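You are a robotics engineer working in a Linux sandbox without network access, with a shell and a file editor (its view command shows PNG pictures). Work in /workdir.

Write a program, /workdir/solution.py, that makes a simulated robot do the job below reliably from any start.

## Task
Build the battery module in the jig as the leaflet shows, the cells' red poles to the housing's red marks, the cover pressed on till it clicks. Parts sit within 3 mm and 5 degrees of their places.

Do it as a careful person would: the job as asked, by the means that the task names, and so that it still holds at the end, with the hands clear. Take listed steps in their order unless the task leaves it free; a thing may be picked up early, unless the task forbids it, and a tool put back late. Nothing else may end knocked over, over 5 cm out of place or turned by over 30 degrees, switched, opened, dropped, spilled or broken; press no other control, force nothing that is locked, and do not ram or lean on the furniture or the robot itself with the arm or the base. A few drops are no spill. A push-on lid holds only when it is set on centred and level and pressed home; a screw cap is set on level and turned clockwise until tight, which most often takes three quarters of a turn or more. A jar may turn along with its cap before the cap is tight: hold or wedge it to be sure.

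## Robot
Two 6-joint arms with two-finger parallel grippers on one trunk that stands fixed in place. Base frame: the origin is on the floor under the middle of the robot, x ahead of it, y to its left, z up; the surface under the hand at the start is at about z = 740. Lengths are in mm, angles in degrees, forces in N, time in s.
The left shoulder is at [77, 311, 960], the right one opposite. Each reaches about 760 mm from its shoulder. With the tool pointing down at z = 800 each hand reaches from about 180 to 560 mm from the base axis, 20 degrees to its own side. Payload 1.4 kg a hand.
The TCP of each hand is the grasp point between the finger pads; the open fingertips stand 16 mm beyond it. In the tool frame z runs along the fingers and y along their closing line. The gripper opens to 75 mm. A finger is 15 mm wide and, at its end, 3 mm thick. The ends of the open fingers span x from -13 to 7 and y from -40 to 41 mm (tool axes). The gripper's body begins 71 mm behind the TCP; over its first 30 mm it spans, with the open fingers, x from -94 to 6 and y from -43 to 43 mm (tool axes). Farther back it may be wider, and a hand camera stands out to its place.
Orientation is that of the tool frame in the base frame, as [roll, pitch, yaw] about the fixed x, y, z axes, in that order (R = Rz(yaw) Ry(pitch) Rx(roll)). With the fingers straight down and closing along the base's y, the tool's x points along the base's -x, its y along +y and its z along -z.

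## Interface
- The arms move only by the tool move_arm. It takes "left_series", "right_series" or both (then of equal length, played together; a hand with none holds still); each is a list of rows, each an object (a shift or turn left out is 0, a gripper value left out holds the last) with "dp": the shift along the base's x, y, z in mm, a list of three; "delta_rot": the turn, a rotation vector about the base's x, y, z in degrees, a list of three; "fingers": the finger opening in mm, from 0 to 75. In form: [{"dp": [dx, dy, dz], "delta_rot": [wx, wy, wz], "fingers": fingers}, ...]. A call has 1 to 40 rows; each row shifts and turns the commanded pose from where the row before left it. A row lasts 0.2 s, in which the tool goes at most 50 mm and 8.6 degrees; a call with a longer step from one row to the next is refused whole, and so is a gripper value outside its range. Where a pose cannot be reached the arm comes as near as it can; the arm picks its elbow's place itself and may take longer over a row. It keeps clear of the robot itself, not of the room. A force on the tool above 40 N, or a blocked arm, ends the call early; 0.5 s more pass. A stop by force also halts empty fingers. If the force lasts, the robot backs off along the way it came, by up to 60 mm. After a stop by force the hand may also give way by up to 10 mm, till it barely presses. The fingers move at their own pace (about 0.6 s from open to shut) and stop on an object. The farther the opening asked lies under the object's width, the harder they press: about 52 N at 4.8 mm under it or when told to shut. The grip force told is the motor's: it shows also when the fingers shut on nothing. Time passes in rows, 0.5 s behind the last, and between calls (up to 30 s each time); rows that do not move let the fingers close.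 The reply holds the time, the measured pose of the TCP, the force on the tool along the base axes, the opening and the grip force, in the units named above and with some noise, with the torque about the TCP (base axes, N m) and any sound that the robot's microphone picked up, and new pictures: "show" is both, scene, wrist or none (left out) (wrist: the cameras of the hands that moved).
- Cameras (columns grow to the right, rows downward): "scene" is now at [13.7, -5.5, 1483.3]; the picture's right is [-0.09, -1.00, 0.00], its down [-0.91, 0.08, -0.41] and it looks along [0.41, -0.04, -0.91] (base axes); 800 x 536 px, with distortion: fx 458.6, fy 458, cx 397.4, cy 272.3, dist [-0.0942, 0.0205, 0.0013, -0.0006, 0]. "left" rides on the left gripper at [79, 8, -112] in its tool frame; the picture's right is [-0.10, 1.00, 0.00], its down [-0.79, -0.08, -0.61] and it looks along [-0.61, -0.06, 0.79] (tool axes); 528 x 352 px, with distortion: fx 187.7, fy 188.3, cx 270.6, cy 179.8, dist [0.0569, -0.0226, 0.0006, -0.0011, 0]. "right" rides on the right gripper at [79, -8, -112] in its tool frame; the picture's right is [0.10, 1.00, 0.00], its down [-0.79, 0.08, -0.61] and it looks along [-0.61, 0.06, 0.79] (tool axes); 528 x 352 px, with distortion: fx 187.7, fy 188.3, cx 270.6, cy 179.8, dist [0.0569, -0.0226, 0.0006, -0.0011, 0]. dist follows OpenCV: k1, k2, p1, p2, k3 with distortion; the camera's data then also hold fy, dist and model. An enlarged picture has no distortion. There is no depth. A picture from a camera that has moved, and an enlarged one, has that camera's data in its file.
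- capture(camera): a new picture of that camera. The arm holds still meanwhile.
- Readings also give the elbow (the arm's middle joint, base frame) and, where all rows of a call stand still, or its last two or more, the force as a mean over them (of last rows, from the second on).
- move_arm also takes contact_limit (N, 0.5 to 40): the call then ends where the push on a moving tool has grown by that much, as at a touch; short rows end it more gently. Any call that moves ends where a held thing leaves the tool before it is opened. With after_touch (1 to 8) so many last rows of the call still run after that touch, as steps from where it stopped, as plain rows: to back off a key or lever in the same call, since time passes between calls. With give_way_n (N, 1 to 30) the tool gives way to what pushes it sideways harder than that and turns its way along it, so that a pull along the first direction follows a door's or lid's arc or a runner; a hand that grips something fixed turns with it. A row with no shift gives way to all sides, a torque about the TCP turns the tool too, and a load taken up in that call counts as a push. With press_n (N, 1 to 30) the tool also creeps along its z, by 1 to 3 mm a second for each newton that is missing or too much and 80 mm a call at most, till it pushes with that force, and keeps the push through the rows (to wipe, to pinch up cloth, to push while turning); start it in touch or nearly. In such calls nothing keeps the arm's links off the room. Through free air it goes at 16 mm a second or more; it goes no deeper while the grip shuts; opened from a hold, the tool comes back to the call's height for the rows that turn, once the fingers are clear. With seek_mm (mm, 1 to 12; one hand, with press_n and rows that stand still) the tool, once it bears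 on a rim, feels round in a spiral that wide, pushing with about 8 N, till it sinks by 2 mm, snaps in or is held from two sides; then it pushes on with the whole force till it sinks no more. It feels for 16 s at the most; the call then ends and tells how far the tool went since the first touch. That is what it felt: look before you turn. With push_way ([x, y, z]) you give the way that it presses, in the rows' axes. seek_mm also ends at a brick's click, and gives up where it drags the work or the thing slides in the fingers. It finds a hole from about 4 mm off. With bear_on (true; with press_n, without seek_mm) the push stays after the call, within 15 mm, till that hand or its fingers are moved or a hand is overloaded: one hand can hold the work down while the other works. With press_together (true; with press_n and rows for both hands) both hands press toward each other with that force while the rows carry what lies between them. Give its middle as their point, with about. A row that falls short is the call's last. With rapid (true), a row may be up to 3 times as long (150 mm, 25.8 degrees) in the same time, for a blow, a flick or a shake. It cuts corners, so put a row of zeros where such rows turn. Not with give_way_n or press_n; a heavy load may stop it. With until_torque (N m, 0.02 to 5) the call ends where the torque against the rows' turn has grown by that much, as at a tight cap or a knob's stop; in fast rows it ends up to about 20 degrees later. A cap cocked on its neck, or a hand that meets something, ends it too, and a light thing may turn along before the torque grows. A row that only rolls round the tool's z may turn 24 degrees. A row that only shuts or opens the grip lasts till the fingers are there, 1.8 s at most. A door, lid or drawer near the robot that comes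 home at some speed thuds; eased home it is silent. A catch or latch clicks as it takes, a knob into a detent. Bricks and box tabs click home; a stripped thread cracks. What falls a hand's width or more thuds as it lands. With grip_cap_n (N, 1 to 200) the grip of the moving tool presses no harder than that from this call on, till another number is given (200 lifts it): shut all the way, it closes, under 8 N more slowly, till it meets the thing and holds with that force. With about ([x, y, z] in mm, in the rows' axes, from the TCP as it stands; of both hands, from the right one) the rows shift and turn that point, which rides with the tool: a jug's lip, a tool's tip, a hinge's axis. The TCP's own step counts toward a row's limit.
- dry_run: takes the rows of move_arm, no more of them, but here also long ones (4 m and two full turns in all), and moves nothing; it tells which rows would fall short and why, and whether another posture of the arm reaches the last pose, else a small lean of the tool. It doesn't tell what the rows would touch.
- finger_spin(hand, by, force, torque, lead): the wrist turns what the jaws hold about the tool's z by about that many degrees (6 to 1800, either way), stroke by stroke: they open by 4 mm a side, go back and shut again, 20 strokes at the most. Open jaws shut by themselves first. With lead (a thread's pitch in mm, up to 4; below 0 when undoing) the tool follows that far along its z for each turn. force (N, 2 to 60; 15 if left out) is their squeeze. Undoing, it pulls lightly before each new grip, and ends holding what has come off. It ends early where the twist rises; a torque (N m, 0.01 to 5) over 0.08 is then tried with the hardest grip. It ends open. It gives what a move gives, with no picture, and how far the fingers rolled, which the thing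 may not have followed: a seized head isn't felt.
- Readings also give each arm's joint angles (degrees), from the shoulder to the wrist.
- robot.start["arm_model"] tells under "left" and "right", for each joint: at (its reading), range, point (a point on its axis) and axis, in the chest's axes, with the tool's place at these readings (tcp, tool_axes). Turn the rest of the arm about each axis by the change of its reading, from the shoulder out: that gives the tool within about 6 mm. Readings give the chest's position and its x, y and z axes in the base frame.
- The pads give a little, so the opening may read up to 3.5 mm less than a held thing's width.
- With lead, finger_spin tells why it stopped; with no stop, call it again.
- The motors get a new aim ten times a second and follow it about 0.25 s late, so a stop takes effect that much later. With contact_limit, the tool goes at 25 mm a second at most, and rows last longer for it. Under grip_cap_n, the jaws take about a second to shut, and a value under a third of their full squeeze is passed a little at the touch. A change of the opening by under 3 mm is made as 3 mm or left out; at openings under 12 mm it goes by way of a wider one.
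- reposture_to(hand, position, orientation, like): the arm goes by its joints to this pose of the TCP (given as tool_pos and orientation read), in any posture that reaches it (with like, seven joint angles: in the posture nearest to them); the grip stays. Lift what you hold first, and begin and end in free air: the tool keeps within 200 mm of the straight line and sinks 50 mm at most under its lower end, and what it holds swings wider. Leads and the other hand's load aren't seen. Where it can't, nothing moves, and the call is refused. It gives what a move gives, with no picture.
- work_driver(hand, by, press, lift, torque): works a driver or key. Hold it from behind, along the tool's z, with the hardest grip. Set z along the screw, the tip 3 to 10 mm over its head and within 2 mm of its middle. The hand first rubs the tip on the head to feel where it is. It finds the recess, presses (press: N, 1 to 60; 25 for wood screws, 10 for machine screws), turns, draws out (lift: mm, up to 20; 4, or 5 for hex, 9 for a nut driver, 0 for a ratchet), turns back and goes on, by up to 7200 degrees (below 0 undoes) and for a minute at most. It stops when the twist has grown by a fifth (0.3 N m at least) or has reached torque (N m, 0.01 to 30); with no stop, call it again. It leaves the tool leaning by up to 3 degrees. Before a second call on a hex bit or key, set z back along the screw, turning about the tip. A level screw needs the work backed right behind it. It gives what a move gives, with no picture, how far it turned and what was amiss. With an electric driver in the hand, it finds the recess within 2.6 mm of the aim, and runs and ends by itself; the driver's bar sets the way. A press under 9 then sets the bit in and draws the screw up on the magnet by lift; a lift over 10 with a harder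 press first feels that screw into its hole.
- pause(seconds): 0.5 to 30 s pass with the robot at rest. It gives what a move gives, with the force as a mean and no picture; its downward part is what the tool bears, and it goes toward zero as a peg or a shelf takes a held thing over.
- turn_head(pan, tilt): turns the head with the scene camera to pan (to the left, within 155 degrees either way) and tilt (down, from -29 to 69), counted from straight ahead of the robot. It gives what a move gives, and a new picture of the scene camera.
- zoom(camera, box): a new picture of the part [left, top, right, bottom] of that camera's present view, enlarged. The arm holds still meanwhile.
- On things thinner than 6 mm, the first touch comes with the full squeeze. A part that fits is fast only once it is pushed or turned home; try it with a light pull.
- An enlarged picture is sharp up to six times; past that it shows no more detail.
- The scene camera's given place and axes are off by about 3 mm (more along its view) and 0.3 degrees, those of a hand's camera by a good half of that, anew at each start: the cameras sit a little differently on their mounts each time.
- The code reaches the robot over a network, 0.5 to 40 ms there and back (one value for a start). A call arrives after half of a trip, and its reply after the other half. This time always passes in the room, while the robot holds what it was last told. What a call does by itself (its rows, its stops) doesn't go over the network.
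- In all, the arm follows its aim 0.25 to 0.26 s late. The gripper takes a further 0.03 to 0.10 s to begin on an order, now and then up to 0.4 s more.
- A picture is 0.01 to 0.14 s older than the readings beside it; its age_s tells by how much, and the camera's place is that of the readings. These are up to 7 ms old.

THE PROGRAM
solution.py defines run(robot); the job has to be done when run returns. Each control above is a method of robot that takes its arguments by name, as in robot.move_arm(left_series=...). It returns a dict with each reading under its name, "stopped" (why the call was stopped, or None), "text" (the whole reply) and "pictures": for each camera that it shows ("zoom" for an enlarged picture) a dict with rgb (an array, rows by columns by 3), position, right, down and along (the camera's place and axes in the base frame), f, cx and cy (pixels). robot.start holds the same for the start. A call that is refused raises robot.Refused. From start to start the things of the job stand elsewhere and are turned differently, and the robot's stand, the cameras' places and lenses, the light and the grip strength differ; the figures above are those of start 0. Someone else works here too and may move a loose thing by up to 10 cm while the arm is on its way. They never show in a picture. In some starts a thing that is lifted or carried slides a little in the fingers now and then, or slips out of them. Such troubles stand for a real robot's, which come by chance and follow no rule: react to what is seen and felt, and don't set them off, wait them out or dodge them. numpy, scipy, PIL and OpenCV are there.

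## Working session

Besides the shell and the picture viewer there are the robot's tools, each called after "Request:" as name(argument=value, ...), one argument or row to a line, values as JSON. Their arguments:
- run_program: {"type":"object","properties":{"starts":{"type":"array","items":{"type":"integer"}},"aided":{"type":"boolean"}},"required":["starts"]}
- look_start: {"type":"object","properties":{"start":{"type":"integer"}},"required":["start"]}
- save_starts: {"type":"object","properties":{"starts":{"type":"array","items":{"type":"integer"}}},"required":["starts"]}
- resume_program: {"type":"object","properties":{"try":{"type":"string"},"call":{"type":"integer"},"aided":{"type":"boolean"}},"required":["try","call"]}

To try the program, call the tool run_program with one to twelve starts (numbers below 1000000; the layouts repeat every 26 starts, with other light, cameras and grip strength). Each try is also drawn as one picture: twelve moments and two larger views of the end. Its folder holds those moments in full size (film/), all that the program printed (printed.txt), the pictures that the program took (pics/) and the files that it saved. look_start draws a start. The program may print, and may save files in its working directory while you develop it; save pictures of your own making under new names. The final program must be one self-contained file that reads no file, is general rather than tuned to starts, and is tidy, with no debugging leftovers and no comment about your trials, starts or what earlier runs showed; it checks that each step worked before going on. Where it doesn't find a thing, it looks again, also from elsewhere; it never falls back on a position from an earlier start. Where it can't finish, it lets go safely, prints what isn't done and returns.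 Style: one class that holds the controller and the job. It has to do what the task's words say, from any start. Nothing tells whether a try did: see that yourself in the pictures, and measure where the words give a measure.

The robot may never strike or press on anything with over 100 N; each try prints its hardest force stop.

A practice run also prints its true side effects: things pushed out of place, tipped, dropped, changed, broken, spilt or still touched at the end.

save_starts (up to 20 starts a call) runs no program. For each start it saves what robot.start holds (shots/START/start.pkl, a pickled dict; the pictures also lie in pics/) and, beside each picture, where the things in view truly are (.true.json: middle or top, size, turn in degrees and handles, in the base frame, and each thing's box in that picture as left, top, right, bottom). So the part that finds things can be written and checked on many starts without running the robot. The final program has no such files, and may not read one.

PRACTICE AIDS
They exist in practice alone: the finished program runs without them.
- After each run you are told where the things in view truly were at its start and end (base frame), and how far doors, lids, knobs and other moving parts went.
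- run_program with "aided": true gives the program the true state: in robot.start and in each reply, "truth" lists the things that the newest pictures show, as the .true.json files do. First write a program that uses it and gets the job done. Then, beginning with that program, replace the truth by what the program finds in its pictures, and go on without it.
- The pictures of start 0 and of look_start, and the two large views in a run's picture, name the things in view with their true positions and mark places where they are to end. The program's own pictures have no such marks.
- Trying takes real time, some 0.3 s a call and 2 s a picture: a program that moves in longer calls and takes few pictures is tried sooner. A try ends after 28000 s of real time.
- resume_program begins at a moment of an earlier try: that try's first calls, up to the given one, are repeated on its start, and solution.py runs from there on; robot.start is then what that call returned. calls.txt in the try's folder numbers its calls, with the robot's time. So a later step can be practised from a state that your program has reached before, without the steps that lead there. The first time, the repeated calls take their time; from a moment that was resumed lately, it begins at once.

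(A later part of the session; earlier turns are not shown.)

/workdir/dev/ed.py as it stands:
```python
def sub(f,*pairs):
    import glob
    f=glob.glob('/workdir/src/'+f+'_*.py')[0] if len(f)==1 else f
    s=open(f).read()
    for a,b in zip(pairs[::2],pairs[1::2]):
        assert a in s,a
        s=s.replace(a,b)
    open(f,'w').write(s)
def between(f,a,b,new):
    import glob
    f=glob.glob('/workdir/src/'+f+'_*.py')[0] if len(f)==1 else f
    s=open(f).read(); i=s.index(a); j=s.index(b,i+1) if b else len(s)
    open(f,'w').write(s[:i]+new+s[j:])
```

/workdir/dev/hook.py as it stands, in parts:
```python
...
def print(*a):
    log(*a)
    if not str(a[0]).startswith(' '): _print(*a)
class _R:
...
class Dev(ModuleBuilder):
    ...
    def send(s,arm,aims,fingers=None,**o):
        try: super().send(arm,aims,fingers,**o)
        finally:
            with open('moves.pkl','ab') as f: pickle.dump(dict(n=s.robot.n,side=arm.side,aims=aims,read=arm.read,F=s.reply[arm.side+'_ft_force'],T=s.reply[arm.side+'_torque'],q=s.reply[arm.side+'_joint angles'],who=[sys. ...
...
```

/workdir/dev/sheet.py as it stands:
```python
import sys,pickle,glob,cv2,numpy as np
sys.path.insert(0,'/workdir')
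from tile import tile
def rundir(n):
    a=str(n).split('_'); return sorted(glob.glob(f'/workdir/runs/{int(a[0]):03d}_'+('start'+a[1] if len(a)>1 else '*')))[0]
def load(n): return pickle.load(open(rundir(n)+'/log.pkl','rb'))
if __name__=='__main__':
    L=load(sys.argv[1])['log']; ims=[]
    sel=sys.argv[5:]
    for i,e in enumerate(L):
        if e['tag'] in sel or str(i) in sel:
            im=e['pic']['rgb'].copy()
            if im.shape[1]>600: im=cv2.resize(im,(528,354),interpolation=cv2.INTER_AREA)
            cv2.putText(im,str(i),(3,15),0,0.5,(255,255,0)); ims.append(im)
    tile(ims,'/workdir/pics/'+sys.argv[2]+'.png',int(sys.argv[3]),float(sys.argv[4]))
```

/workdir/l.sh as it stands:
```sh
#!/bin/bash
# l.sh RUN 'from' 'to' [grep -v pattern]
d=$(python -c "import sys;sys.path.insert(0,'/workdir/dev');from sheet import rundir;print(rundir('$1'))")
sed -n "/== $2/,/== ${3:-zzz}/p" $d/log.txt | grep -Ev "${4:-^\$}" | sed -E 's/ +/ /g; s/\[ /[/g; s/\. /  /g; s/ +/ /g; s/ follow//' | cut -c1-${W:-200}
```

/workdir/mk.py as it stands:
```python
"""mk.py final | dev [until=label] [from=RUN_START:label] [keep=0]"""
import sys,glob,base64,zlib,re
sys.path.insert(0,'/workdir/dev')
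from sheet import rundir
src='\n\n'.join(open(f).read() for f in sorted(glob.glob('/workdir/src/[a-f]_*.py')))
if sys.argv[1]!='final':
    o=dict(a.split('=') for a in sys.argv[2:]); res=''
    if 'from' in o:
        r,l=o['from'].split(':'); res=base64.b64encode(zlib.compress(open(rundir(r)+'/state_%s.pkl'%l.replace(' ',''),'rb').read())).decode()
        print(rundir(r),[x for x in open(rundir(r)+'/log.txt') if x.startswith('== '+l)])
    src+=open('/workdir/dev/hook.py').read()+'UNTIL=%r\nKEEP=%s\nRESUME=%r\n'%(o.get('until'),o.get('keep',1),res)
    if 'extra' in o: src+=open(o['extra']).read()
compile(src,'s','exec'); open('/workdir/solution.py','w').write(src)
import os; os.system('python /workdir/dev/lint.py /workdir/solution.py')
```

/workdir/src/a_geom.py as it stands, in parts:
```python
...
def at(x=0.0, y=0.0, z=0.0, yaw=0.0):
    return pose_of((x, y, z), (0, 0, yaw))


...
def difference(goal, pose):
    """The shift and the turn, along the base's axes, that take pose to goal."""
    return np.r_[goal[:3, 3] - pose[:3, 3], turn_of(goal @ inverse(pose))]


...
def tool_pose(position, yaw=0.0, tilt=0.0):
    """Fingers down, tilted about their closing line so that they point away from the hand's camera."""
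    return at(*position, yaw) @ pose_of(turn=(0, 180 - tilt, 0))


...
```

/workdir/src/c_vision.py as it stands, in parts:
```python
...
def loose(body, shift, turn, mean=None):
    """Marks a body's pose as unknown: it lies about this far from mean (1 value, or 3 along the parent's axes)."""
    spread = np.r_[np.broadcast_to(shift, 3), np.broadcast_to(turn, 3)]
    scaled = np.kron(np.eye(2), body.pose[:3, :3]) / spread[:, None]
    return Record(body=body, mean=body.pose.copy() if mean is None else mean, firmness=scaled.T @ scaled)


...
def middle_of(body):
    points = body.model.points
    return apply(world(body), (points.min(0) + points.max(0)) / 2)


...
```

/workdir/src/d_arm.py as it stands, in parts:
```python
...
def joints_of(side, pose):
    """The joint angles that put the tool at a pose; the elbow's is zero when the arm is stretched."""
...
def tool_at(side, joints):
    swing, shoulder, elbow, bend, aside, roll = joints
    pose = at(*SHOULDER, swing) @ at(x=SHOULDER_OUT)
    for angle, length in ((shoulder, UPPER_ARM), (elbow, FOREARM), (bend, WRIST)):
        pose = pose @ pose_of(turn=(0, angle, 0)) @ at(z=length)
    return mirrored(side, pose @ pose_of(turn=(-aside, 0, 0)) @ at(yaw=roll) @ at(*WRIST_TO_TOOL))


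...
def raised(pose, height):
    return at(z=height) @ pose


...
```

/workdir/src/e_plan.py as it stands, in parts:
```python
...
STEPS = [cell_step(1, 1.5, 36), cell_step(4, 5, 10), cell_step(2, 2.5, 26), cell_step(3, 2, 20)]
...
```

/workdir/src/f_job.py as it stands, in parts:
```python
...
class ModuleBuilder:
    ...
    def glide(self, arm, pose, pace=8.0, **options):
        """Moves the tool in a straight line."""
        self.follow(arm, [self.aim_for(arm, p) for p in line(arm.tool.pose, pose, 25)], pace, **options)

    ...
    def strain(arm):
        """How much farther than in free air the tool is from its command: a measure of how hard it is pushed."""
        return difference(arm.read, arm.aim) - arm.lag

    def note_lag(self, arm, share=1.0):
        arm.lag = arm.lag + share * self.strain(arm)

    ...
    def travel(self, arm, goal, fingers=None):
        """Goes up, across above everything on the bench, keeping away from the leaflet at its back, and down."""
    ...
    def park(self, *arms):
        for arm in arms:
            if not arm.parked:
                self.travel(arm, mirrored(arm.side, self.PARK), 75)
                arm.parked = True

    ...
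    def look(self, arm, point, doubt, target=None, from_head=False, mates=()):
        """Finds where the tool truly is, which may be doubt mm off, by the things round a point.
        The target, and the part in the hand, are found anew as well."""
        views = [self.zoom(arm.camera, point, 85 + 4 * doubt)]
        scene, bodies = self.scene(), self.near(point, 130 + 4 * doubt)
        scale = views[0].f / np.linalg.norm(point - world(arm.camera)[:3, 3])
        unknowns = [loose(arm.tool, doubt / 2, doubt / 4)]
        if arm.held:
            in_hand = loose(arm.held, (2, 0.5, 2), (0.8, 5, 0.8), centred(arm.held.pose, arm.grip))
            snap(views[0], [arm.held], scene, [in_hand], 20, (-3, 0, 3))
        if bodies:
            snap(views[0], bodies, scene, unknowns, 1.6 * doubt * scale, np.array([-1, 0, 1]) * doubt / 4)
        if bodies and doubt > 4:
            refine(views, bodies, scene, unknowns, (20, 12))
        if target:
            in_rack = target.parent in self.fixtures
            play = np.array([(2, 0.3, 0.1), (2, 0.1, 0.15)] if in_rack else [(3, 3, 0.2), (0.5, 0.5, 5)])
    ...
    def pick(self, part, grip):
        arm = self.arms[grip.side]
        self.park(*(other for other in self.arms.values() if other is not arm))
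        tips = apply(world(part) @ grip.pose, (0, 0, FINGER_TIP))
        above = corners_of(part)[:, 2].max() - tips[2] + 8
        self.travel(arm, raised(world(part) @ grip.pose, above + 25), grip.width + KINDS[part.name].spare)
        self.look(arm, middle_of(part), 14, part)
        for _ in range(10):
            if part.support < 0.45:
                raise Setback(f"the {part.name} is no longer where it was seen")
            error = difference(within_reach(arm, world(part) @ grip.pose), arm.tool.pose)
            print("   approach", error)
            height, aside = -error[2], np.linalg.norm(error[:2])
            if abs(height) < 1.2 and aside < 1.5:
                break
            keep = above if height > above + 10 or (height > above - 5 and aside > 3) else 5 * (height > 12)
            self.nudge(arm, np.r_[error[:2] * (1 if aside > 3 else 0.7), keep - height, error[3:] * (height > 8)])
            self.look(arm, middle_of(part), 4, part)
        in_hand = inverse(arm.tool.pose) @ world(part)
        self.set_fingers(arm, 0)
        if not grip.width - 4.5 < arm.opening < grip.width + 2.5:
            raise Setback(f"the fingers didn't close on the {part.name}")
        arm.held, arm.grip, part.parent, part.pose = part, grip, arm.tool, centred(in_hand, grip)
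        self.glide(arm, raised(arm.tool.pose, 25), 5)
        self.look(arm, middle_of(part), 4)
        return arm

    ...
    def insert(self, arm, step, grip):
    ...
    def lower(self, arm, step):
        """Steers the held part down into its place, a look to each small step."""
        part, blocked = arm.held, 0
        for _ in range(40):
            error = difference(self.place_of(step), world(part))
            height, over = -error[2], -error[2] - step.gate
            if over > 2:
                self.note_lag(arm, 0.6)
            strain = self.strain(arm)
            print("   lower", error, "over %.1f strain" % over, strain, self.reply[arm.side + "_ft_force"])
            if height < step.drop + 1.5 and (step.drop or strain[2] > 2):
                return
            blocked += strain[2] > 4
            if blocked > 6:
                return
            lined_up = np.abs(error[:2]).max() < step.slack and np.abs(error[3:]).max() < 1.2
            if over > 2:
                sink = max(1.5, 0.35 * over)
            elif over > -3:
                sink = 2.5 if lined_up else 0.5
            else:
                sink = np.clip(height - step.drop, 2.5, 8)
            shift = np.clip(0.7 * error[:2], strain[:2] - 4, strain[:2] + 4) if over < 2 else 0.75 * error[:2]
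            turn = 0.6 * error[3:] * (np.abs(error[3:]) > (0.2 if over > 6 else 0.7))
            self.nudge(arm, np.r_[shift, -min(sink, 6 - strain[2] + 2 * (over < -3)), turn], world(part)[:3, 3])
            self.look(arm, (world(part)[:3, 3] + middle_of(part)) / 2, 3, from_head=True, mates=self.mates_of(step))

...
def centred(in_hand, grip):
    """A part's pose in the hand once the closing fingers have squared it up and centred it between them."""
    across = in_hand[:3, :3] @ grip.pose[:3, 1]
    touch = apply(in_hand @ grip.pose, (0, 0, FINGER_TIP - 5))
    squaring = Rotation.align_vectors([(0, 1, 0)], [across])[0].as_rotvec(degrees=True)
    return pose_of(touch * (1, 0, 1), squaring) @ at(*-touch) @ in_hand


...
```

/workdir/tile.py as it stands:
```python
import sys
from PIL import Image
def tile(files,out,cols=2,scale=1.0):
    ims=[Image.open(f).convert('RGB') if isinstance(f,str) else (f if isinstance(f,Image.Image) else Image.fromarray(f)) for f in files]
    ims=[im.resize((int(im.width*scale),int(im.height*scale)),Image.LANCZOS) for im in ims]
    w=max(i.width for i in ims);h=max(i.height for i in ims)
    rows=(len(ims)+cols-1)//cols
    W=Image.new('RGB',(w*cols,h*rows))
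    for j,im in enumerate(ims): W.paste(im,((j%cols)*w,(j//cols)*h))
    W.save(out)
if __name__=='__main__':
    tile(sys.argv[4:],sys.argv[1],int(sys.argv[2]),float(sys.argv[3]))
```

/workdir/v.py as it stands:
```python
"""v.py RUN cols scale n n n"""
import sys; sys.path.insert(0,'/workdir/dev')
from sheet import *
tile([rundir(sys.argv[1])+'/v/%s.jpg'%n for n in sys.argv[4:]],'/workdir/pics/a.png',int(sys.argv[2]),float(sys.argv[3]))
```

```bash
cd /workdir && cat > m.sh <<'E'
#!/bin/bash
# m.sh RUN from to : compact log
W=${W:-260} ./l.sh "$1" "$2" "$3" "^ +c[0-9]${4:+|$4}" | sed -E 's/(full|tray):[0-9.]+\/[0-9]+ //g; s/ look//; s/0\.([0-9][0-9])\//\1\//g; s/ \[[-0-9., ]+,[-0-9., ]+\]$//'
E
chmod +x m.sh; ./m.sh 17 'separator 3' frame '#'; ./m.sh 17 frame zzz | sed -E 's/(sepa|hous|cell):[0-9.]+\/[0-9]+ //g'
```

```text
== separator 3 call 535 t 130
 approach [3.4 2.6 -44.9 -1.9 -1.3 -0.7]
 approach [-1.6 0.4 -20.7 -0.2 0.3 -0 ]
 approach [-0.1 1.2 -4.8 0.1 0.2 0.3]
 approach [-0.6 0.8 -1.9 0.2 0.5 0.3]
 approach [0.2 0.6 0.7 -0 0.4 0.3]
 lower [0.2 -0.6 -85.3 -0.7 0.1 1.3] over 25.3 strain [0 0 0 0 0 0.]
 lower [-1 0.6 -79.9 0.1 0.5 1 ] over 19.9 strain [0.2 -0.7 0.2 -0.1 -0.1 -0.1]
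 lower [-0.9 -0.3 -73.5 0.2 0.3 -0 ] over 13.5 strain [0.4 -0 -0.1 -0.1 -0.1 0.1]
 lower [-0.7 -0.4 -70.3 0.2 0.7 -0.2] over 10.3 strain [0.2 -0 0.4 0 -0 0.1]
 lower [-0.5 -0.6 -65.2 0.2 0.6 -0.4] over 5.2 strain [-0.1 -0.2 -0.3 0 -0.1 0.1]
 lower [-0.1 -0.7 -64.8 0.1 1 -0.3] over 4.8 strain [0 -0 0.3 0 -0 0 ]
 lower [-2.5 2.3 -64.6 0.7 2.2 -0.6] over 4.6 strain [1.3 -0.2 0.8 -0.1 -0.3 0.1]
 lower [-0.9 1.2 -62 -0.5 -2.2 -0.3] over 2.0 strain [0.7 -0.5 -0 -0 -0.3 0 ]
 lower [2 -2.1 -49.1 -1 0.3 -0.3] over -10.9 strain [-3.6 1 -8.4 0.7 1.9 -0.3]
 lower [0.7 -1.2 -42.3 0.1 0.7 -0.2] over -17.7 strain [-3.5 1.1 -7.5 0.5 1.3 -0.2]
 lower [-1.4 0.8 -42.6 0.4 2.4 0.9] over -17.4 strain [-2.5 0.9 -1.5 0.4 0.8 0 ]
 lower [-1.9 1 -36 0.7 2.5 0.3] over -24.0 strain [-0.9 1.1 -0.8 0.2 0.1 -0.1]
 lower [0.9 1.4 -28.9 0.5 -1.9 0 ] over -31.1 strain [-0.8 0.1 0.2 0.3 0.1 0 ]
 lower [-0.3 0.2 -21.7 1 -1.4 -0.2] over -38.3 strain [-0.7 -0.3 -0.6 -0.2 0.5 0.1]
 placed [2.6 -1.4 21.7 -0.9 1.6 2.7]
== frame call 597 t 200
== frame call 597 t 200
 #46 fram:85/278 bar:91/45 bar:91/34 boar:99/101 | tool[-2.1 2.3 -0.1 0.1 -0 0.5] fram[-0.6 0.2 -0.3 0.4 0.3 0.1]
 approach [2.9 -1.5 -42.7 0.3 -0.1 -1.2]
 #47 fram:90/300 boar:98/46 |
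 approach [2.2 -0.9 -15.1 0.1 -0.7 -0.2]
 #48 fram:89/292 boar:92/37 | tool[0.5 0.5 -0.4 -0 0.1 -0 ] fram[1.7 0.3 -0 -0 -0.1 0.1]
 approach [3.1 0.7 -2.4 -0.1 -0.3 0.2]
 #49 fram:81/302 boar:93/27 | tool[-1 -0.4 0.6 0.1 -0.3 0.3]
 approach [-4.1 -0.5 -3.5 -0.4 1.1 0.2]
 #50 fram:82/283 boar:1.00/18 | tool[1.7 0.2 -0.1 -0 -0 -0.1]
 approach [-2.9 -0.1 -2.3 -0.5 1.7 0.4]
 #51 fram:83/298 boar:96/23 | tool[0.3 -0.5 1 0 -0.2 -0.1]
 approach [-2.8 -0.1 -2.4 -0.6 2.1 0.6]
 #52 fram:84/282 boar:88/17 | tool[0.8 -0.6 0.3 0.1 -0 -0 ]
 approach [-2.6 -0 -2.3 -0.8 2.6 0.7]
 #53 fram:85/278 |
 approach [-2.4 0 -2.3 -0.9 3.1 0.8]
 #54 fram:86/274 |
 approach [-2.3 0 -2.3 -0.9 3.4 0.8]
 #55 fram:87/271 |
 approach [-2.1 0.1 -2.3 -1.1 3.9 0.9]
 #56 fram:87/262 | tool[0.1 -0.7 0.2 0 0 -0.1]
 #57 boar:1.00/16 fram*:86/338 | tool[-0.8 0.5 -0.8 0.3 -0.3 -0.4] fram[-0.6 -0.7 -1.7 4.2 -0.6 -0.7]
 #58 fram*:68/378 | tool[-0.6 -1.7 -0.1 0.4 -0 0.2] fram[0.6 0.2 -0.8 0.6 0.7 -0 ]
 lower [-3.1 1.5 -50.3 -2 0.9 1.1] over 24.3 strain [0 0 0 0 0 0.]
 #59 fram*:72/379 | tool[0.3 0.7 -0.5 -0.2 -0 -0.2] fram[-0.6 -0.1 0.7 0.3 -0.6 -0 ]
 lower [3.1 -0 -42.6 -1.4 -1 0.2] over 16.6 strain [-1.7 -0.4 0.1 0.1 0.4 0.2]
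 #60 fram*:78/401 | tool[0.2 0.3 -0.7 -0.1 0.4 -0.1]
 lower [4.3 0.8 -31.8 -0.3 -2 -0 ] over 5.8 strain [-1.8 -0.6 -1.3 -0.1 0.6 0.1]
 #61 fram*:76/424 |
 lower [1.7 0.2 -28.2 -0.1 -1.1 -0.1] over 2.2 strain [-0.9 -0.3 -1 -0.1 0.4 0.1]
 #62 fram*:76/437 |
 lower [0.2 0 -26.8 -0 -0.5 -0 ] over 0.8 strain [-0.6 -0.4 -0.9 0 0.3 0.1]
 #63 fram*:79/420 |
 lower [0.1 -0.5 -24.3 -0.2 -0.4 -0.1] over -1.7 strain [-0.7 0.2 -0.7 0 0.2 0.2]
 #64 fram*:82/401 | tool[-0.5 0.9 0.2 -0 0 0 ]
 lower [0.2 -0.4 -21.9 -0.1 -0.4 -0 ] over -4.1 strain [-0.3 -0.3 -0.8 0 0.2 0.1]
 #65 fram*:82/331 |
 lower [1.3 0.2 -13 -0 -0.4 -0 ] over -13.0 strain [-1.4 -0.3 -1.2 -0.1 0.3 0.1]
 #66 fram*:87/323 | tool[-0.2 0.8 1.4 0.1 -0.3 0.1]
 lower [-1.5 -0.6 -11.2 -0.1 0.3 -0 ] over -14.8 strain [0.5 -0.3 3.2 -0 -0.1 0 ]
 #67 fram*:83/237 | tool[0.2 0 -1.1 -0.1 0.2 -0 ]
 lower [-0.3 0.2 -1.4 0.1 -0.1 0 ] over -24.6 strain [0.4 -0.6 -0.5 -0.1 0 0.1]
 #68 fram*:90/225 | tool[0.4 -0.8 0.3 0.1 -0 -0 ] fram[0.1 -0.2 -0.2 0.5 -0.1 -0 ]
 lower [-0.5 0 -0.4 -0.1 0.3 -0.1] over -25.6 strain [0.5 0.3 0.6 -0.1 -0.1 0.1]
 #69 fram*:85/221 | fram[-0 -0.2 -0.2 0.5 -0 -0.1]
 lower [-0.4 0.2 0 0 0.5 -0.2] over -26.0 strain [0.6 0.1 2.2 -0.1 -0.2 0.2]
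 #70 fram:82/267 | tool[-1.1 0.5 0.4 0.3 -0.1 0.2] fram[-0.4 0.6 -0 -0.1 0.2 0 ]
 placed [0.2 0.5 -0.1 -0.1 -0.3 0.1]
real 282.8653061389923
```

```bash
cd /workdir && cat > dev/mv.py <<'E'
from lib import *
def moves(run):
    f=open(rundir(run)+'/moves.pkl','rb'); out=[]
    while True:
        try: out.append(pickle.load(f))
        except EOFError: return out
if __name__=='__main__':
    M=moves(sys.argv[1]); prev={}
    for m in M:
        a=joints_of(m['side'],m['aims'][-1]); r=joints_of(m['side'],m['read'])
        if int(sys.argv[2])<=m['n']<=int(sys.argv[3]) and m['side'] in prev:
            f=lambda v:' '.join('%5.2f'%x for x in v)
            print(m['n'],m['who'][1][:5],len(m['aims']),'d',f(a-prev[m['side']]),'| lag',f(r-a))
        prev[m['side']]=a
    print(a)
E
python dev/mv.py 17 560 660
```

```text
561 nudge 2 d -0.06  0.50 -0.33  0.19  0.29  0.14 | lag  0.19  0.17 -0.47  0.28 -0.21 -0.44
564 nudge 1 d  0.06  0.08  0.26 -0.31 -0.03  0.06 | lag  0.17  0.17 -0.70  0.50 -0.20 -0.46
567 nudge 1 d -0.12  0.83 -1.47  1.14  0.44  0.16 | lag  0.07  0.07 -0.50 -0.44 -0.55 -0.51
570 nudge 1 d -0.23  1.15 -2.45  2.59  0.66  0.16 | lag  0.23  0.01  0.01 -1.25 -0.97 -0.58
573 nudge 1 d  0.36 -1.92  4.57 -3.70 -1.02 -0.23 | lag  0.10  1.23 -1.39  1.04  0.24 -0.41
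576 nudge 3 d -0.08  0.08  1.72 -2.13  0.38  0.17 | lag  0.17  0.64 -0.22 -0.03 -0.09 -0.39
579 nudge 3 d -0.10  1.04 -0.33 -0.36  0.32  0.10 | lag  0.22  0.31 -0.76  0.45 -0.52 -0.31
582 nudge 3 d -0.30  1.76 -2.21  1.88  0.74  0.88 | lag  0.20 -0.20  0.38 -0.95 -0.80 -0.63
585 nudge 3 d -0.38  1.49 -1.71  1.39  1.13  0.25 | lag  0.28  0.12 -0.50 -0.28 -0.94 -0.46
588 nudge 3 d  0.20 -0.98  3.97 -3.91 -0.80 -0.27 | lag  0.13  0.30 -0.81 -0.02 -0.35 -0.15
591 let_g 1 d -0.06  0.21 -0.82  1.01  0.40  0.36 | lag  0.17  0.23 -0.63 -0.45 -0.66 -0.41
592 let_g 2 d  0.00  0.00  0.00  0.00  0.00  0.00 | lag  0.17  0.19 -0.38 -0.45 -0.59 -0.46
593 let_g 6 d  0.00 -0.80 -3.06  3.86 -0.00  0.00 | lag  0.19  0.41  0.63 -1.38 -0.62 -0.45
594 glide 2 d -0.03 -0.26 -2.51  3.38  0.20 -0.02 | lag  0.00  0.10  1.09 -1.44 -0.69 -0.73
597 build 1 d  0.00  0.00  0.00  0.00  0.00  0.00 | lag -0.02  0.06  0.12 -0.60  0.54  0.24
598 trave 28 d -87.73 -58.55 70.83 10.82 33.72 -71.79 | lag  0.08 -0.72  0.75 -0.59 -0.55  0.71
599 trave 29 d 51.79 75.08 -86.26  2.40 -20.30 133.88 | lag -0.12  0.02 -0.06 -0.45  0.27 -0.53
601 nudge 10 d -0.17  2.45  1.39 -3.72  0.01  1.08 | lag  0.08  1.14 -2.47  1.71  0.04 -0.64
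603 nudge 4 d -0.08 -0.15  2.83 -3.34 -0.03  0.17 | lag  0.00  0.81 -1.34  0.99  0.10 -0.55
605 nudge 2 d  0.01  2.08 -3.66  1.58 -0.00  0.01 | lag  0.02  0.92 -1.81  0.13  0.05 -0.46
607 nudge 2 d  0.03 -2.14  5.14 -2.99 -0.01  0.03 | lag  0.01  0.53 -1.38 -0.54  0.11 -0.35
609 nudge 2 d  0.03 -0.80  2.16 -1.35 -0.01  0.03 | lag  0.03  0.99 -2.56  0.01  0.07 -0.15
611 nudge 2 d  0.03 -0.67  1.90 -1.22 -0.01  0.03 | lag  0.08  0.48 -1.82 -0.70  0.04  0.01
613 nudge 1 d  0.03 -0.55  1.67 -1.10 -0.01  0.03 | lag  0.08  0.20 -1.59 -1.08  0.08  0.05
615 nudge 1 d  0.03 -0.46  1.47 -1.00 -0.01  0.03 | lag  0.07  0.19 -1.94 -0.95  0.11  0.02
617 nudge 1 d  0.03 -0.40  1.34 -0.94 -0.01  0.04 | lag -0.00 -0.33 -1.15 -1.74  0.10  0.07
619 nudge 1 d  0.04 -0.31  1.18 -0.86 -0.01  0.04 | lag  0.05 -0.31 -1.59 -1.53  0.12  0.10
621 pick 2 d  0.00  0.00  0.00  0.00  0.00  0.00 | lag  0.02 -0.29 -1.44 -1.59  0.12  0.20
622 glide 9 d  0.12 -2.47 -2.93  2.57 -0.18  0.72 | lag -0.06  1.23 -1.56  0.09  0.37 -0.19
624 trave 36 d 20.44 -7.89 -14.83 37.57 25.05 -163.52 | lag -0.19 -0.62  1.40 -2.36 -0.27  0.90
627 nudge 3 d  0.53  1.60 -1.70  1.20 -0.76 -0.17 | lag -0.27 -1.35  2.74 -2.14  0.44  0.46
630 nudge 3 d  0.25  0.15  1.16 -1.43 -1.03  0.20 | lag -0.33 -0.46  1.82 -0.97  0.83  0.24
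633 nudge 2 d  0.11 -1.49  3.48 -3.00 -0.63  0.07 | lag -0.31  0.10  0.99 -0.39  0.88  0.19
636 nudge 1 d  0.07 -1.10  2.54 -2.01 -0.36  0.05 | lag -0.37  0.17  0.81 -0.34  0.95  0.14
639 nudge 1 d -0.01 -0.11  0.78 -0.67  0.00 -0.01 | lag -0.28  0.10  0.91 -0.44  0.89  0.13
642 nudge 1 d -0.04 -0.23  1.01 -0.78  0.00 -0.04 | lag -0.35  0.20  0.73 -0.37  0.89  0.16
645 nudge 3 d -0.04 -0.40  2.59 -2.19  0.00 -0.04 | lag -0.28  0.11  1.00 -0.42  0.86  0.22
648 nudge 3 d -0.04  0.16  1.52 -1.67  0.00 -0.04 | lag -0.35  0.21 -0.19  0.29  0.72  0.19
651 nudge 2 d  0.02 -0.56  2.16 -1.60 -0.00  0.02 | lag -0.36  0.35  0.39 -0.29  0.69  0.16
654 nudge 1 d  0.02 -0.06  0.68 -0.62 -0.00  0.02 | lag -0.26  0.43 -0.01 -0.05  0.64  0.17
657 nudge 1 d  0.02 -0.13  0.81 -0.68 -0.00  0.02 | lag -0.27  0.28 -0.10  0.11  0.59  0.07
660 let_g 1 d  0.03  0.10 -1.02  0.87 -0.16 -0.22 | lag -0.36  0.26  0.33 -0.32  0.70  0.24
[-40.94  -3.34 105.07  70.62   3.66 -29.51]
```

```bash
cd /workdir && cat > dev/x_id.py <<'E'

def run(robot):
    d=Dev(_R(robot,0)); rng=np.random.default_rng(0); out=[]
    for name,side,pose in (('sep','left',tool_pose((515,-77,930),0,42)),('cell','right',tool_pose((515,-60,900),90,20)),('far','right',tool_pose((605,-196,800),-90,15))):
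        a=d.arms[side]; d.travel(a,pose); q0=joints_of(side,a.aim); q=q0.copy()
        def rec(tag): out.append((name,tag,joints_of(side,a.aim),joints_of(side,a.read),d.reply[side+'_joint angles'],a.aim,a.read))
        rec('start')
        for j in range(6):
            for s in (1,1,0,-.3,-.3,-.3,-.3,-.3,-.3,-1,-1,0,.3,.3,.3,.3,.3,.3):
                q[j]+=s; d.send(a,[tool_at(side,q)]); rec(j)
        d.park(a)
    pickle.dump(out,open('id.pkl','wb'))
E
python mk.py dev extra=dev/x_id.py
```

```text
unused tilt_of
```

Request:
run_program(
  starts=[0],
)

```text
start 0: the program ran to its end; ended at 283 s after 330 calls; force stops 0; side effects: none; picture: runs/018_start0/film.png
truly, at the start (base frame, mm): prismatic cell middle [519.0, 278.0, 783.0], turned -116.0 degrees; prismatic cell middle [395.0, 202.0, 783.0], turned -117.0 degrees; prismatic cell middle [371.0, 62.0, 783.0], turned -69.0 degrees; prismatic cell middle [461.0, 120.0, 783.0], turned -109.0 degrees; cell separator middle [620.0, 231.0, 777.0], turned -90.0 degrees; cell separator middle [620.0, 184.0, 777.0], turned -90.0 degrees; cell separator middle [620.0, 139.0, 777.0], turned -90.0 degrees; pole frame middle [630.0, -196.0, 746.0], turned -92.0 degrees; sense board middle [529.0, -245.0, 762.0], turned -90.0 degrees; bus bar middle [490.0, -237.0, 757.0], turned -91.0 degrees; bus bar middle [479.0, -295.0, 757.0], turned -90.0 degrees; bus bar middle [482.0, -361.0, 757.0], turned -93.0 degrees; red terminal pillar middle [529.0, -330.0, 764.0], turned -90.0 degrees; black terminal pillar middle [529.0, -380.0, 764.0], turned -90.0 degrees; vented cover middle [693.0, -406.0, 777.0], turned -74.0 degrees
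truly, at the end (base frame, mm): prismatic cell middle [519.0, 278.0, 783.0], turned -116.0 degrees; prismatic cell middle [395.0, 202.0, 783.0], turned -117.0 degrees; prismatic cell middle [371.0, 62.0, 783.0], turned -69.0 degrees; prismatic cell middle [461.0, 120.0, 783.0], turned -109.0 degrees; cell separator middle [620.0, 231.0, 777.0], turned -90.0 degrees; cell separator middle [620.0, 184.0, 777.0], turned -90.0 degrees; cell separator middle [620.0, 139.0, 777.0], turned -90.0 degrees; pole frame middle [630.0, -196.0, 746.0], turned -92.0 degrees; sense board middle [529.0, -245.0, 762.0], turned -90.0 degrees; bus bar middle [490.0, -237.0, 757.0], turned -91.0 degrees; bus bar middle [479.0, -295.0, 757.0], turned -90.0 degrees; bus bar middle [482.0, -361.0, 757.0], turned -93.0 degrees; red terminal pillar middle [529.0, -330.0, 764.0], turned -90.0 degrees; black terminal pillar middle [529.0, -380.0, 764.0], turned -90.0 degrees; vented cover middle [693.0, -406.0, 777.0], turned -74.0 degrees
```

```bash
cd /workdir && cat > dev/t.py <<'E'
from lib import *
O=pickle.load(open(rundir(18)+'/id.pkl','rb'))
for name in ('sep','cell','far'):
    R=[o for o in O if o[0]==name]; print(name,R[0][2],R[0][3],R[0][4])
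    for j in range(6):
        for k in ((j,) if j not in(1,2,3) or name!='sep' else (1,2,3)):
            print(j,k,' '.join('%5.2f'%(o[3]-o[2])[k] for o in R if o[1]==j))
E
python dev/t.py
```

```text
sep [ 45.03  58.72  20.2   68.6  -28.25  36.64] [ 44.82  58.47  20.63  68.28 -27.73  35.9 ] [44.8, 58.5, 0.0, 34.4, 54.6, 117.7, 35.9]
0 0 -0.30 -0.26 -0.22 -0.09 -0.04  0.03 -0.10 -0.06 -0.04 -0.06 -0.05 -0.05 -0.10 -0.02 -0.02 -0.15 -0.14 -0.16
1 1  0.16 -1.02 -0.82 -0.15  0.23  0.55  0.53  0.70  0.87  0.42 -0.28 -0.38 -0.74 -0.41 -0.97 -0.19 -0.83 -0.82
1 2 -0.55  1.44  1.09 -0.10 -0.40 -0.44 -0.13 -0.34 -0.70  0.03  1.26  1.43  2.18  0.39  2.41 -0.01  1.38  1.29
1 3 -0.17 -0.60 -0.30 -0.07  0.00  0.37  0.02  0.19  0.35 -0.00 -0.32 -0.45 -0.83 -0.71 -0.94 -0.49 -0.77 -0.78
2 1 -0.15 -0.69 -0.69 -0.32 -0.30 -0.25 -0.04  0.14 -0.03 -0.68  0.23 -0.59 -1.13 -0.99 -0.63 -0.95 -1.24 -0.91
2 2 -0.11  1.99  1.97  0.53  0.63  0.56  0.02  0.26  0.86  2.15 -0.11  2.07  3.09  2.40  0.89  2.09  2.71  1.94
2 3 -0.25 -0.76 -0.82 -0.55 -0.60 -0.59 -0.36  0.12 -0.05 -0.83  0.13 -0.81 -1.49 -1.45 -0.88 -1.22 -1.55 -1.15
3 1 -1.25 -0.65 -0.72 -0.28 -0.61 -0.04 -0.15 -0.25 -0.19  0.00  0.00  0.11 -0.41 -1.12 -1.03 -0.78 -1.02 -0.88
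3 2  2.27  1.02  1.12  0.18  1.93 -0.06  0.76  0.80 -0.05  0.16  0.21 -0.05  1.49  3.11  2.85  1.44  2.64  2.17
3 3 -1.92 -1.34 -1.14 -0.35 -0.63  0.25  0.19  0.28  0.50  0.71  0.63  0.77 -0.37 -1.47 -1.58 -1.48 -1.86 -1.79
4 4 -0.35 -0.48 -0.37 -0.10  0.15  0.45  0.55  0.58  0.72  0.56  0.63  0.33  0.02 -0.31 -0.42 -0.64 -0.26 -0.46
5 5 -0.73 -0.66 -0.44 -0.19  0.05  0.32  0.69  0.41  0.63  0.87  0.60  0.28 -0.02 -0.29 -0.59 -0.53 -0.68 -0.66
cell [ 26.28  60.21  17.62  93.02  17.86 -62.28] [ 26.39  58.63  20.21  91.23  17.11 -61.19] [26.4, 58.6, 0.0, 34.1, 77.4, 72.9, -61.2]
0 0 -0.07 -0.04 -0.04  0.04  0.15  0.10  0.14  0.04 -0.02 -0.00 -0.06 -0.08 -0.11 -0.14 -0.14 -0.12  0.01 -0.07
1 1 -0.73 -0.58 -0.46 -0.79  0.00 -0.34 -0.67 -0.01  0.18 -0.34  0.51  0.10 -0.78 -1.19 -1.03 -0.48 -0.73 -1.03
2 2  1.66  1.79  1.83  0.42  2.24  1.90  1.71  0.87  2.10  0.61  1.68  1.65  1.32  2.66  1.51  0.53  1.47  1.95
3 3 -1.06 -0.92 -0.46  0.14 -0.35 -0.25  0.15 -0.34 -0.17  0.16  0.22  0.12 -0.44 -1.14 -1.45 -1.25 -0.23 -0.74
4 4 -0.86 -0.91 -0.82 -0.53 -0.23 -0.03  0.28  0.59  0.58  0.48  0.67  0.60  0.28 -0.01 -0.23 -0.51 -0.69 -0.61
5 5 -0.65 -0.54 -0.50 -0.14  0.11  0.35  0.61  0.88  0.77  0.99  1.06  0.95  0.65  0.35  0.08 -0.22 -0.41 -0.78
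far [ 10.86  72.34  16.75  86.16 -14.92 100.66] [ 10.7   69.47  21.46  84.49 -14.49  99.97] [10.7, 69.5, 0.0, 35.1, 70.9, 104.5, 100.0]
0 0 -0.27 -0.24 -0.22 -0.15 -0.21 -0.10  0.03 -0.06 -0.15 -0.11 -0.05 -0.10 -0.05 -0.19 -0.19 -0.23 -0.15 -0.25
1 1 -2.21 -2.07 -2.20 -1.13 -0.86 -1.56 -1.14 -1.12 -0.91 -0.93 -0.40 -0.85 -0.92 -1.47 -1.79 -1.93 -2.08 -1.03
2 2  3.45  2.86  2.65  2.29  1.86  2.90  2.69  1.75  1.89  3.39  3.45  3.43  2.54  3.09  4.79  2.96  3.87  2.85
3 3 -1.27 -1.89 -1.58 -0.92 -0.96 -0.66 -1.37 -0.84 -0.59 -0.19 -0.29 -0.63 -0.95 -1.24 -1.34 -1.77 -1.90 -1.66
4 4 -0.65 -0.76 -0.56 -0.29 -0.04  0.24  0.48  0.68  0.62  0.70  0.73  0.65  0.40  0.08 -0.18 -0.40 -0.66 -0.61
5 5 -0.93 -0.64 -0.62 -0.35 -0.04  0.16  0.51  0.38  0.38  0.50  0.50  0.39  0.09 -0.22 -0.49 -0.69 -0.99 -0.69
```

```bash
cd /workdir && cat > dev/t.py <<'E'
from lib import *
from mv import moves
O=pickle.load(open(rundir(18)+'/id.pkl','rb'))
Q=lambda q:np.array([q[0],q[1],q[3]-13.76,q[4]+13.76,90-q[5],q[6]])
for name in ('sep','cell','far'):
    R=[o for o in O if o[0]==name]; print(name)
    for j in range(1,4):
        for k in ((j,) if name!='sep' else (1,2,3)):
            print(j,k,' '.join('%5.2f'%(Q(o[4])-o[2])[k] for o in R if o[1]==j))
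    side='left' if name=='sep' else 'right'
    D=np.array([difference(o[6],tool_at(side,Q(o[4]))) for o in R]); print(D.mean(0),D.std(0))
prev={}
for m in moves(17):
    a=joints_of(m['side'],m['aims'][-1]); r=Q(m['q'])
    if 564<=m['n']<=579 or 598<m['n']<609:
        f=lambda v:' '.join('%5.2f'%x for x in v)
        print(m['n'],m['who'][1][:5],len(m['aims']),'d',f(a-prev[m['side']]),'| lag',f(r-a),a[2].round(1))
    prev[m['side']]=a
E
python dev/t.py
```

```text
sep
1 1  0.08 -0.92 -0.92 -0.32  0.08  0.18  0.58  0.48  0.68  0.38 -0.32 -0.32 -0.92 -0.32 -1.02 -0.42 -0.82 -0.92
1 2 -0.36  1.24  1.34  0.24 -0.06  0.34 -0.16  0.04 -0.26  0.14  1.34  1.34  2.54  0.34  2.44  0.44  1.34  1.44
1 3 -0.24 -0.44 -0.44 -0.24 -0.14 -0.04  0.06 -0.04  0.06 -0.04 -0.34 -0.34 -0.94 -0.64 -0.94 -0.74 -0.74 -0.84
2 1 -0.42 -0.72 -0.62 -0.32 -0.32 -0.22  0.08 -0.02 -0.22 -0.72 -0.12 -0.72 -1.22 -1.02 -0.92 -1.02 -1.22 -1.12
2 2  0.44  2.04  1.94  0.64  0.74  0.44 -0.16  0.54  1.24  2.24  0.64  2.44  3.24  2.44  1.44  2.24  2.64  2.34
2 3 -0.54 -0.74 -0.84 -0.54 -0.64 -0.44 -0.24 -0.04 -0.24 -0.84 -0.24 -0.94 -1.54 -1.44 -1.24 -1.24 -1.44 -1.34
3 1 -1.12 -0.72 -0.82 -0.22 -0.62 -0.22 -0.42 -0.32 -0.22 -0.22 -0.12 -0.02 -0.32 -1.02 -1.12 -0.82 -0.92 -1.02
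3 2  2.14  1.24  1.34  0.04  1.94  0.44  1.34  1.04  0.04  0.54  0.34  0.34  1.34  2.94  3.04  1.54  2.54  2.54
3 3 -1.84 -1.44 -1.34 -0.24 -0.54 -0.14 -0.14  0.16  0.56  0.46  0.56  0.56 -0.24 -1.34 -1.64 -1.44 -1.74 -2.04
[ 0.19 -0.04  0.1  -0.01 -0.   -0.01] [0.19 0.27 0.3  0.05 0.04 0.05]
cell
1 1 -0.81 -0.71 -0.61 -0.81 -0.21 -0.51 -0.61 -0.11  0.09 -0.41  0.19 -0.01 -0.91 -1.31 -0.91 -0.61 -0.81 -1.11
2 2  1.82  1.82  1.82  0.32  2.32  1.92  1.92  1.02  2.12  0.82  1.82  1.92  1.82  2.62  1.32  0.62  1.62  2.22
3 3 -1.16 -0.96 -0.46  0.14 -0.56 -0.26  0.14 -0.46 -0.26  0.24  0.34  0.34 -0.76 -1.26 -1.46 -1.06 -0.56 -0.76
[ 0.01  0.2  -0.05 -0.    0.   -0.  ] [0.23 0.29 0.29 0.04 0.05 0.05]
far
1 1 -2.24 -2.24 -2.14 -1.14 -0.84 -1.54 -1.04 -1.14 -0.94 -0.94 -0.24 -0.64 -1.04 -1.44 -1.84 -1.84 -2.14 -1.04
2 2  3.29  2.99  2.79  2.29  1.59  2.89  2.79  1.49  2.29  3.29  3.19  3.29  2.79  2.89  4.49  3.09  3.99  2.79
3 3 -1.40 -1.70 -1.30 -1.00 -0.90 -0.60 -1.30 -0.80 -0.70 -0.10 -0.50 -0.50 -1.10 -1.10 -1.40 -1.70 -1.80 -1.50
[ 0.04 -0.15 -0.05  0.01 -0.   -0.  ] [0.22 0.29 0.3  0.05 0.05 0.05]
564 nudge 1 d  0.06  0.08  0.26 -0.31 -0.03  0.06 | lag  0.20  0.12 -0.52  0.45 -0.23 -0.42 39.1
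567 nudge 1 d -0.12  0.83 -1.47  1.14  0.44  0.16 | lag  0.12  0.09 -0.45 -0.49 -0.57 -0.48 37.6
570 nudge 1 d -0.23  1.15 -2.45  2.59  0.66  0.16 | lag  0.25 -0.07  0.10 -1.28 -1.02 -0.54 35.1
573 nudge 1 d  0.36 -1.92  4.57 -3.70 -1.02 -0.23 | lag  0.09  1.15 -1.17  0.92  0.20 -0.40 39.7
576 nudge 3 d -0.08  0.08  1.72 -2.13  0.38  0.17 | lag  0.17  0.58 -0.09 -0.15 -0.18 -0.37 41.4
579 nudge 3 d -0.10  1.04 -0.33 -0.36  0.32  0.10 | lag  0.27  0.23 -0.56  0.31 -0.50 -0.37 41.1
599 trave 29 d 51.79 75.08 -86.26  2.40 -20.30 133.88 | lag -0.11  0.10 -0.19 -0.30  0.26 -0.46 18.6
601 nudge 10 d -0.17  2.45  1.39 -3.72  0.01  1.08 | lag  0.06  0.94 -2.07  1.52  0.05 -0.64 20.0
603 nudge 4 d -0.08 -0.15  2.83 -3.34 -0.03  0.17 | lag  0.04  0.99 -1.70  1.27  0.08 -0.51 22.8
605 nudge 2 d  0.01  2.08 -3.66  1.58 -0.00  0.01 | lag  0.03  1.01 -2.04  0.28  0.08 -0.52 19.2
607 nudge 2 d  0.03 -2.14  5.14 -2.99 -0.01  0.03 | lag  0.00  0.55 -1.48 -0.53  0.09 -0.24 24.3
```

```bash
cd /workdir && python - <<'E'
import sys; sys.path.insert(0,'dev')
from ed import *
sub('f',"in_hand = loose(arm.held, (2, 0.5, 2), (0.8, 5, 0.8), centred(arm.held.pose, arm.grip))",
"slide = doubt / 6\n            in_hand = loose(arm.held, (slide, 0.5, slide), (0.8, slide, 0.8), centred(arm.held.pose, arm.grip))",
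"""        self.glide(arm, raised(arm.tool.pose, 25), 5)
        self.look(arm, middle_of(part), 4)
""","""        self.glide(arm, raised(arm.tool.pose, 25), 5)
        self.look(arm, middle_of(part), 8)
""",
"""            if abs(height) < 1.2 and aside < 1.5:
                break
""","""            if height > 12:
                self.note_lag(arm)
            if (abs(height) < 1.5 or (height < 4 and self.strain(arm)[2] > 3)) and aside < 2.5:
                break
""","(1 if aside > 3 else 0.7), keep - height, error[3:] * (height > 8)]","0.75, keep - height, error[3:] * (height > 12)]",
"turn = 0.6 * error[3:] * (np.abs(error[3:]) > (0.2 if over > 6 else 0.7))","turn = 0.7 * error[3:] if over > 8 else np.clip(0.4 * error[3:], -0.4, 0.4) * (np.abs(error[3:]) > 0.8)")
E
python mk.py dev "until=cover" "from=17:frame"; python - <<'E'
import sys; sys.path.insert(0,'/workdir/dev')
from lib import *
for s in STEPS:
    g=s.grips[0]; print(s.label,[joints_of(g.side,at(515,-50,748+h)@s.place@g.pose)[2:4].round().tolist() for h in (0,s.gate,s.gate+20)])
E
```

```text
unused tilt_of
/workdir/runs/017_start0 ['== frame call 597 t 200\n']
cell 1 [[47.0, 59.0], [42.0, 67.0], [38.0, 71.0]]
cell 4 [[33.0, 81.0], [24.0, 90.0], [16.0, 97.0]]
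cell 2 [[41.0, 69.0], [34.0, 77.0], [29.0, 82.0]]
cell 3 [[40.0, 73.0], [33.0, 82.0], [27.0, 87.0]]
separator 1 [[66.0, 32.0], [60.0, 43.0], [57.0, 47.0]]
separator 2 [[57.0, 37.0], [51.0, 48.0], [47.0, 52.0]]
separator 3 [[47.0, 43.0], [39.0, 54.0], [35.0, 58.0]]
frame [[42.0, 76.0], [37.0, 82.0], [32.0, 87.0]]
board [[40.0, 68.0], [38.0, 69.0], [34.0, 74.0]]
bar 1 [[39.0, 64.0], [37.0, 66.0], [33.0, 70.0]]
bar 3 [[54.0, 56.0], [53.0, 58.0], [50.0, 62.0]]
bar 2 [[61.0, 54.0], [60.0, 56.0], [57.0, 60.0]]
red pillar [[51.0, 62.0], [50.0, 64.0], [46.0, 68.0]]
black pillar [[38.0, 83.0], [36.0, 85.0], [31.0, 90.0]]
cover [[67.0, 44.0], [55.0, 58.0], [51.0, 62.0]]
```

Request:
resume_program(
  try="runs/017_start0",
  call=597,
)

```text
start 0: the program ran to its end; ended at 865 s after 508 calls; force stops 0; side effects: none; picture: runs/019_start0/film.png
truly, at the start (base frame, mm): prismatic cell middle [519.0, 278.0, 783.0], turned -116.0 degrees; prismatic cell middle [395.0, 202.0, 783.0], turned -117.0 degrees; prismatic cell middle [371.0, 62.0, 783.0], turned -69.0 degrees; prismatic cell middle [461.0, 120.0, 783.0], turned -109.0 degrees; cell separator middle [620.0, 231.0, 777.0], turned -90.0 degrees; cell separator middle [620.0, 184.0, 777.0], turned -90.0 degrees; cell separator middle [620.0, 139.0, 777.0], turned -90.0 degrees; pole frame middle [630.0, -196.0, 746.0], turned -92.0 degrees; sense board middle [529.0, -245.0, 762.0], turned -90.0 degrees; bus bar middle [490.0, -237.0, 757.0], turned -91.0 degrees; bus bar middle [479.0, -295.0, 757.0], turned -90.0 degrees; bus bar middle [482.0, -361.0, 757.0], turned -93.0 degrees; red terminal pillar middle [529.0, -330.0, 764.0], turned -90.0 degrees; black terminal pillar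 middle [529.0, -380.0, 764.0], turned -90.0 degrees; vented cover middle [693.0, -406.0, 777.0], turned -74.0 degrees
truly, at the end (base frame, mm): prismatic cell middle [515.0, -64.0, 795.0], turned -90.0 degrees; prismatic cell middle [515.0, -37.0, 795.0], turned 90.0 degrees; prismatic cell middle [515.0, -10.0, 795.0], turned -90.0 degrees; prismatic cell middle [515.0, -91.0, 795.0], turned 90.0 degrees; cell separator middle [514.0, -78.0, 793.0], turned -90.0 degrees; cell separator middle [515.0, -51.0, 793.0], turned -90.0 degrees; cell separator middle [514.0, -23.0, 793.0], turned -90.0 degrees; pole frame middle [516.0, -51.0, 830.0], turned 90.0 degrees; sense board middle [515.0, -51.0, 834.0], turned -90.0 degrees; bus bar middle [532.0, -23.0, 836.0], turned -90.0 degrees; bus bar middle [532.0, -78.0, 836.0], turned -91.0 degrees; bus bar middle [498.0, -50.0, 836.0], turned -90.0 degrees; red terminal pillar middle [499.0, -10.0, 844.0], turned 95.0 degrees; black terminal pillar middle [499.0, -90.0, 844.0], turned -79.0 degrees; vented cover middle [693.0, -406.0, 777.0], turned -74.0 degrees
```

```bash
cd /workdir && grep -E "^==|placed|real" runs/019_start0/log.txt | paste - - | cut -c1-120; ./m.sh 19 'red pillar' 'black pillar' | sed -E 's/(sepa|hous|cell|boar|bar):[0-9.]+\/[0-9]+ //g; s/ strain \[([^ ]+ [^ ]+ [^ ]+).*/ s \1/' | head -60
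```

```text
== frame call 598 t 100	   placed [ 0.8  0.5 -0.2 -0.2 -0.2  0. ]
== board call 666 t 181	   placed [-0.3 -1.8 -0.2 -0.1  0.1 -0.4]
== bar 1 call 766 t 295	   placed [ 0.4 -0.4 -0.4 -0.3 -0.4 -0.3]
== bar 3 call 844 t 379	   placed [ 0.9 -0.3 -0.5 -0.1 -0.5 -1. ]
== bar 2 call 910 t 450	   placed [ 1.   0.1 -0.5  0.4  0.6 -0.7]
== red pillar call 973 t 523	   placed [ 0.2 -1.1  0.1 -0.7  0.1  1.3]
== black pillar call 1036 t 604	   placed [ 0.6  0.8 -0.   0.1 -0.5  0.3]
real 688.1841239929199	
== red pillar call 973 t 523
 #127 cove:85/275 red :98/43 blac:1.00/30 | tool[2.8 1.8 2.7 0.5 -0.4 0 ] red [-0.1 -0 -0 -0.1 -0.1 -4 ]
 approach [-2.2 -9.8 -112.8 7 -3.3 -8 ]
 #128 cove:1.00/120 red :1.00/42 blac:90/20 | tool[2.8 1.8 0.3 -0.1 0.1 0.2] red [0.4 -0.6 -0 0 0 -0.5]
 approach [1.9 -2.7 -24.6 1.4 -0.7 -0.5]
 #129 cove:99/104 red :1.00/44 blac:91/23 | red [-0.1 -0 0 0 -0 -0.5]
 approach [1.5 -0.2 -21 0 -0.4 -0.1]
 #130 cove:1.00/94 red :87/39 blac:71/17 | tool[0.9 0.1 1 -0.1 -0 -0 ]
 approach [-1.7 -0.9 -9.9 -0.2 0.5 -0.2]
 #131 cove:1.00/90 red :67/46 blac:95/19 | tool[-0.4 0.6 0.1 -0.1 -0.1 0.1]
 approach [-0.6 -0.6 0.1 -0.1 0.7 -0.4]
 #132 cove:95/135 red *:87/23 | tool[0.2 -2.2 -2 -0.2 0.2 -0.1]
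 #133 fram:42/204 red *:61/33 | tool[1 -2 1.3 0.3 -0 -0.1] cell[-0.2 -0.1 -0 0.5 -
 lower [0.5 -4.5 -51.6 -13 -4.5 1.7] over 41.6 s 0 0 0
 #134 fram:44/194 red *:80/46 | tool[-1.6 -0.4 0.3 1.7 -0.2 -0 ]
 lower [1.2 -9.6 -47.5 -7.7 -1.4 -0.3] over 37.5 s 0.1 2.5 0.6
 #135 fram:43/218 red *:76/37 | tool[0.2 -1 0.5 -1 -0.7 -0.3] red [0.2 -0 -0.5 0.2
 lower [-1.1 0.8 -40.3 -0.6 0.7 0.6] over 30.3 s 0.2 0.3 -0.4
 #136 fram:46/210 red *:79/34 | tool[-0 0.5 -0.1 0 0.3 0.6]
 lower [-1.4 1.1 -33.6 0 -0.3 0.2] over 23.6 s 0.5 -0.4 -0.1
 #137 fram:31/212 red *:74/47 | tool[0.9 -0 -0.8 -0.3 0.4 -0.2]
 lower [3.5 0.7 -25.1 0.9 -1.2 0.3] over 15.1 s -1.4 -0.3 -0.5
 #138 fram:29/211 red *:47/45 | tool[-0.6 1.8 -0.8 -0.3 0.2 -0.2]
 lower [2.4 0 -16.5 1.1 -0.9 0.3] over 6.5 s -0.8 -0.6 -1.2
 #139 fram:33/212 red *:54/37 | tool[-0.7 0.8 0 0 0 0.3]
 lower [0.5 0 -15.3 1.1 -0.6 0.1] over 5.3 s -0 -0.3 -0.2
 #140 fram:24/208 red *:65/40 |
 lower [-0.7 1 -12.2 1.1 -0.2 0.1] over 2.2 s 0.2 -0.5 -0.8
 #141 fram:35/206 red *:59/37 |
 lower [-0.4 1.2 -10.4 1.1 0 0.2] over 0.4 s 0.5 -1 -1.1
 #142 fram:33/201 red *:44/39 |
 lower [0.5 0 -7.6 0.6 -0.6 0.1] over -2.4 s -0.1 -1.2 -2.9
 #143 fram:46/211 red *:49/37 |
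 lower [-0.4 -0.2 -7 0.5 0.2 0 ] over -3.0 s 0.4 -1.2 -1
 #144 fram:57/197 red *:35/23 | tool[0.4 -1 0.9 0.1 -0.2 -0.1] red [0.6 0 -0.1 0.2 0 -0.1]
 lower [-0.5 0.4 -1.8 0.2 0.5 0.2] over -8.2 s 0.3 -0.3 0.2
 #145 fram:62/188 red *:36/11 |
 lower [-0.2 0.7 0.2 0.6 -0.2 0.1] over -10.2 s -0 -0.6 0.6
 #146 fram:59/193 red *:67/12 |
 lower [-0.6 0.5 -0.2 0.8 -0.1 0.2] over -9.8 s 0.5 -0.9 2.8
 #147 fram:44/234 red :77/44 | tool[-0.9 0.2 -0.6 0.6 -0.2 0.1]
 placed [0.2 -1.1 0.1 -0.7 0.1 1.3]
== black pillar call 1036 t 604
```

```bash
cd /workdir && grep -n "#" runs/019_start0/log.txt | awk '{print $2}' | tail -1; grep -B3 "placed" runs/019_start0/log.txt | grep -o "#[0-9]*" | tr '\n' ' '; python v.py 19 2 0.95 40 70 133 140
```

```text
#171
#23 #57 #83 #105 #126 #147 #171 
```

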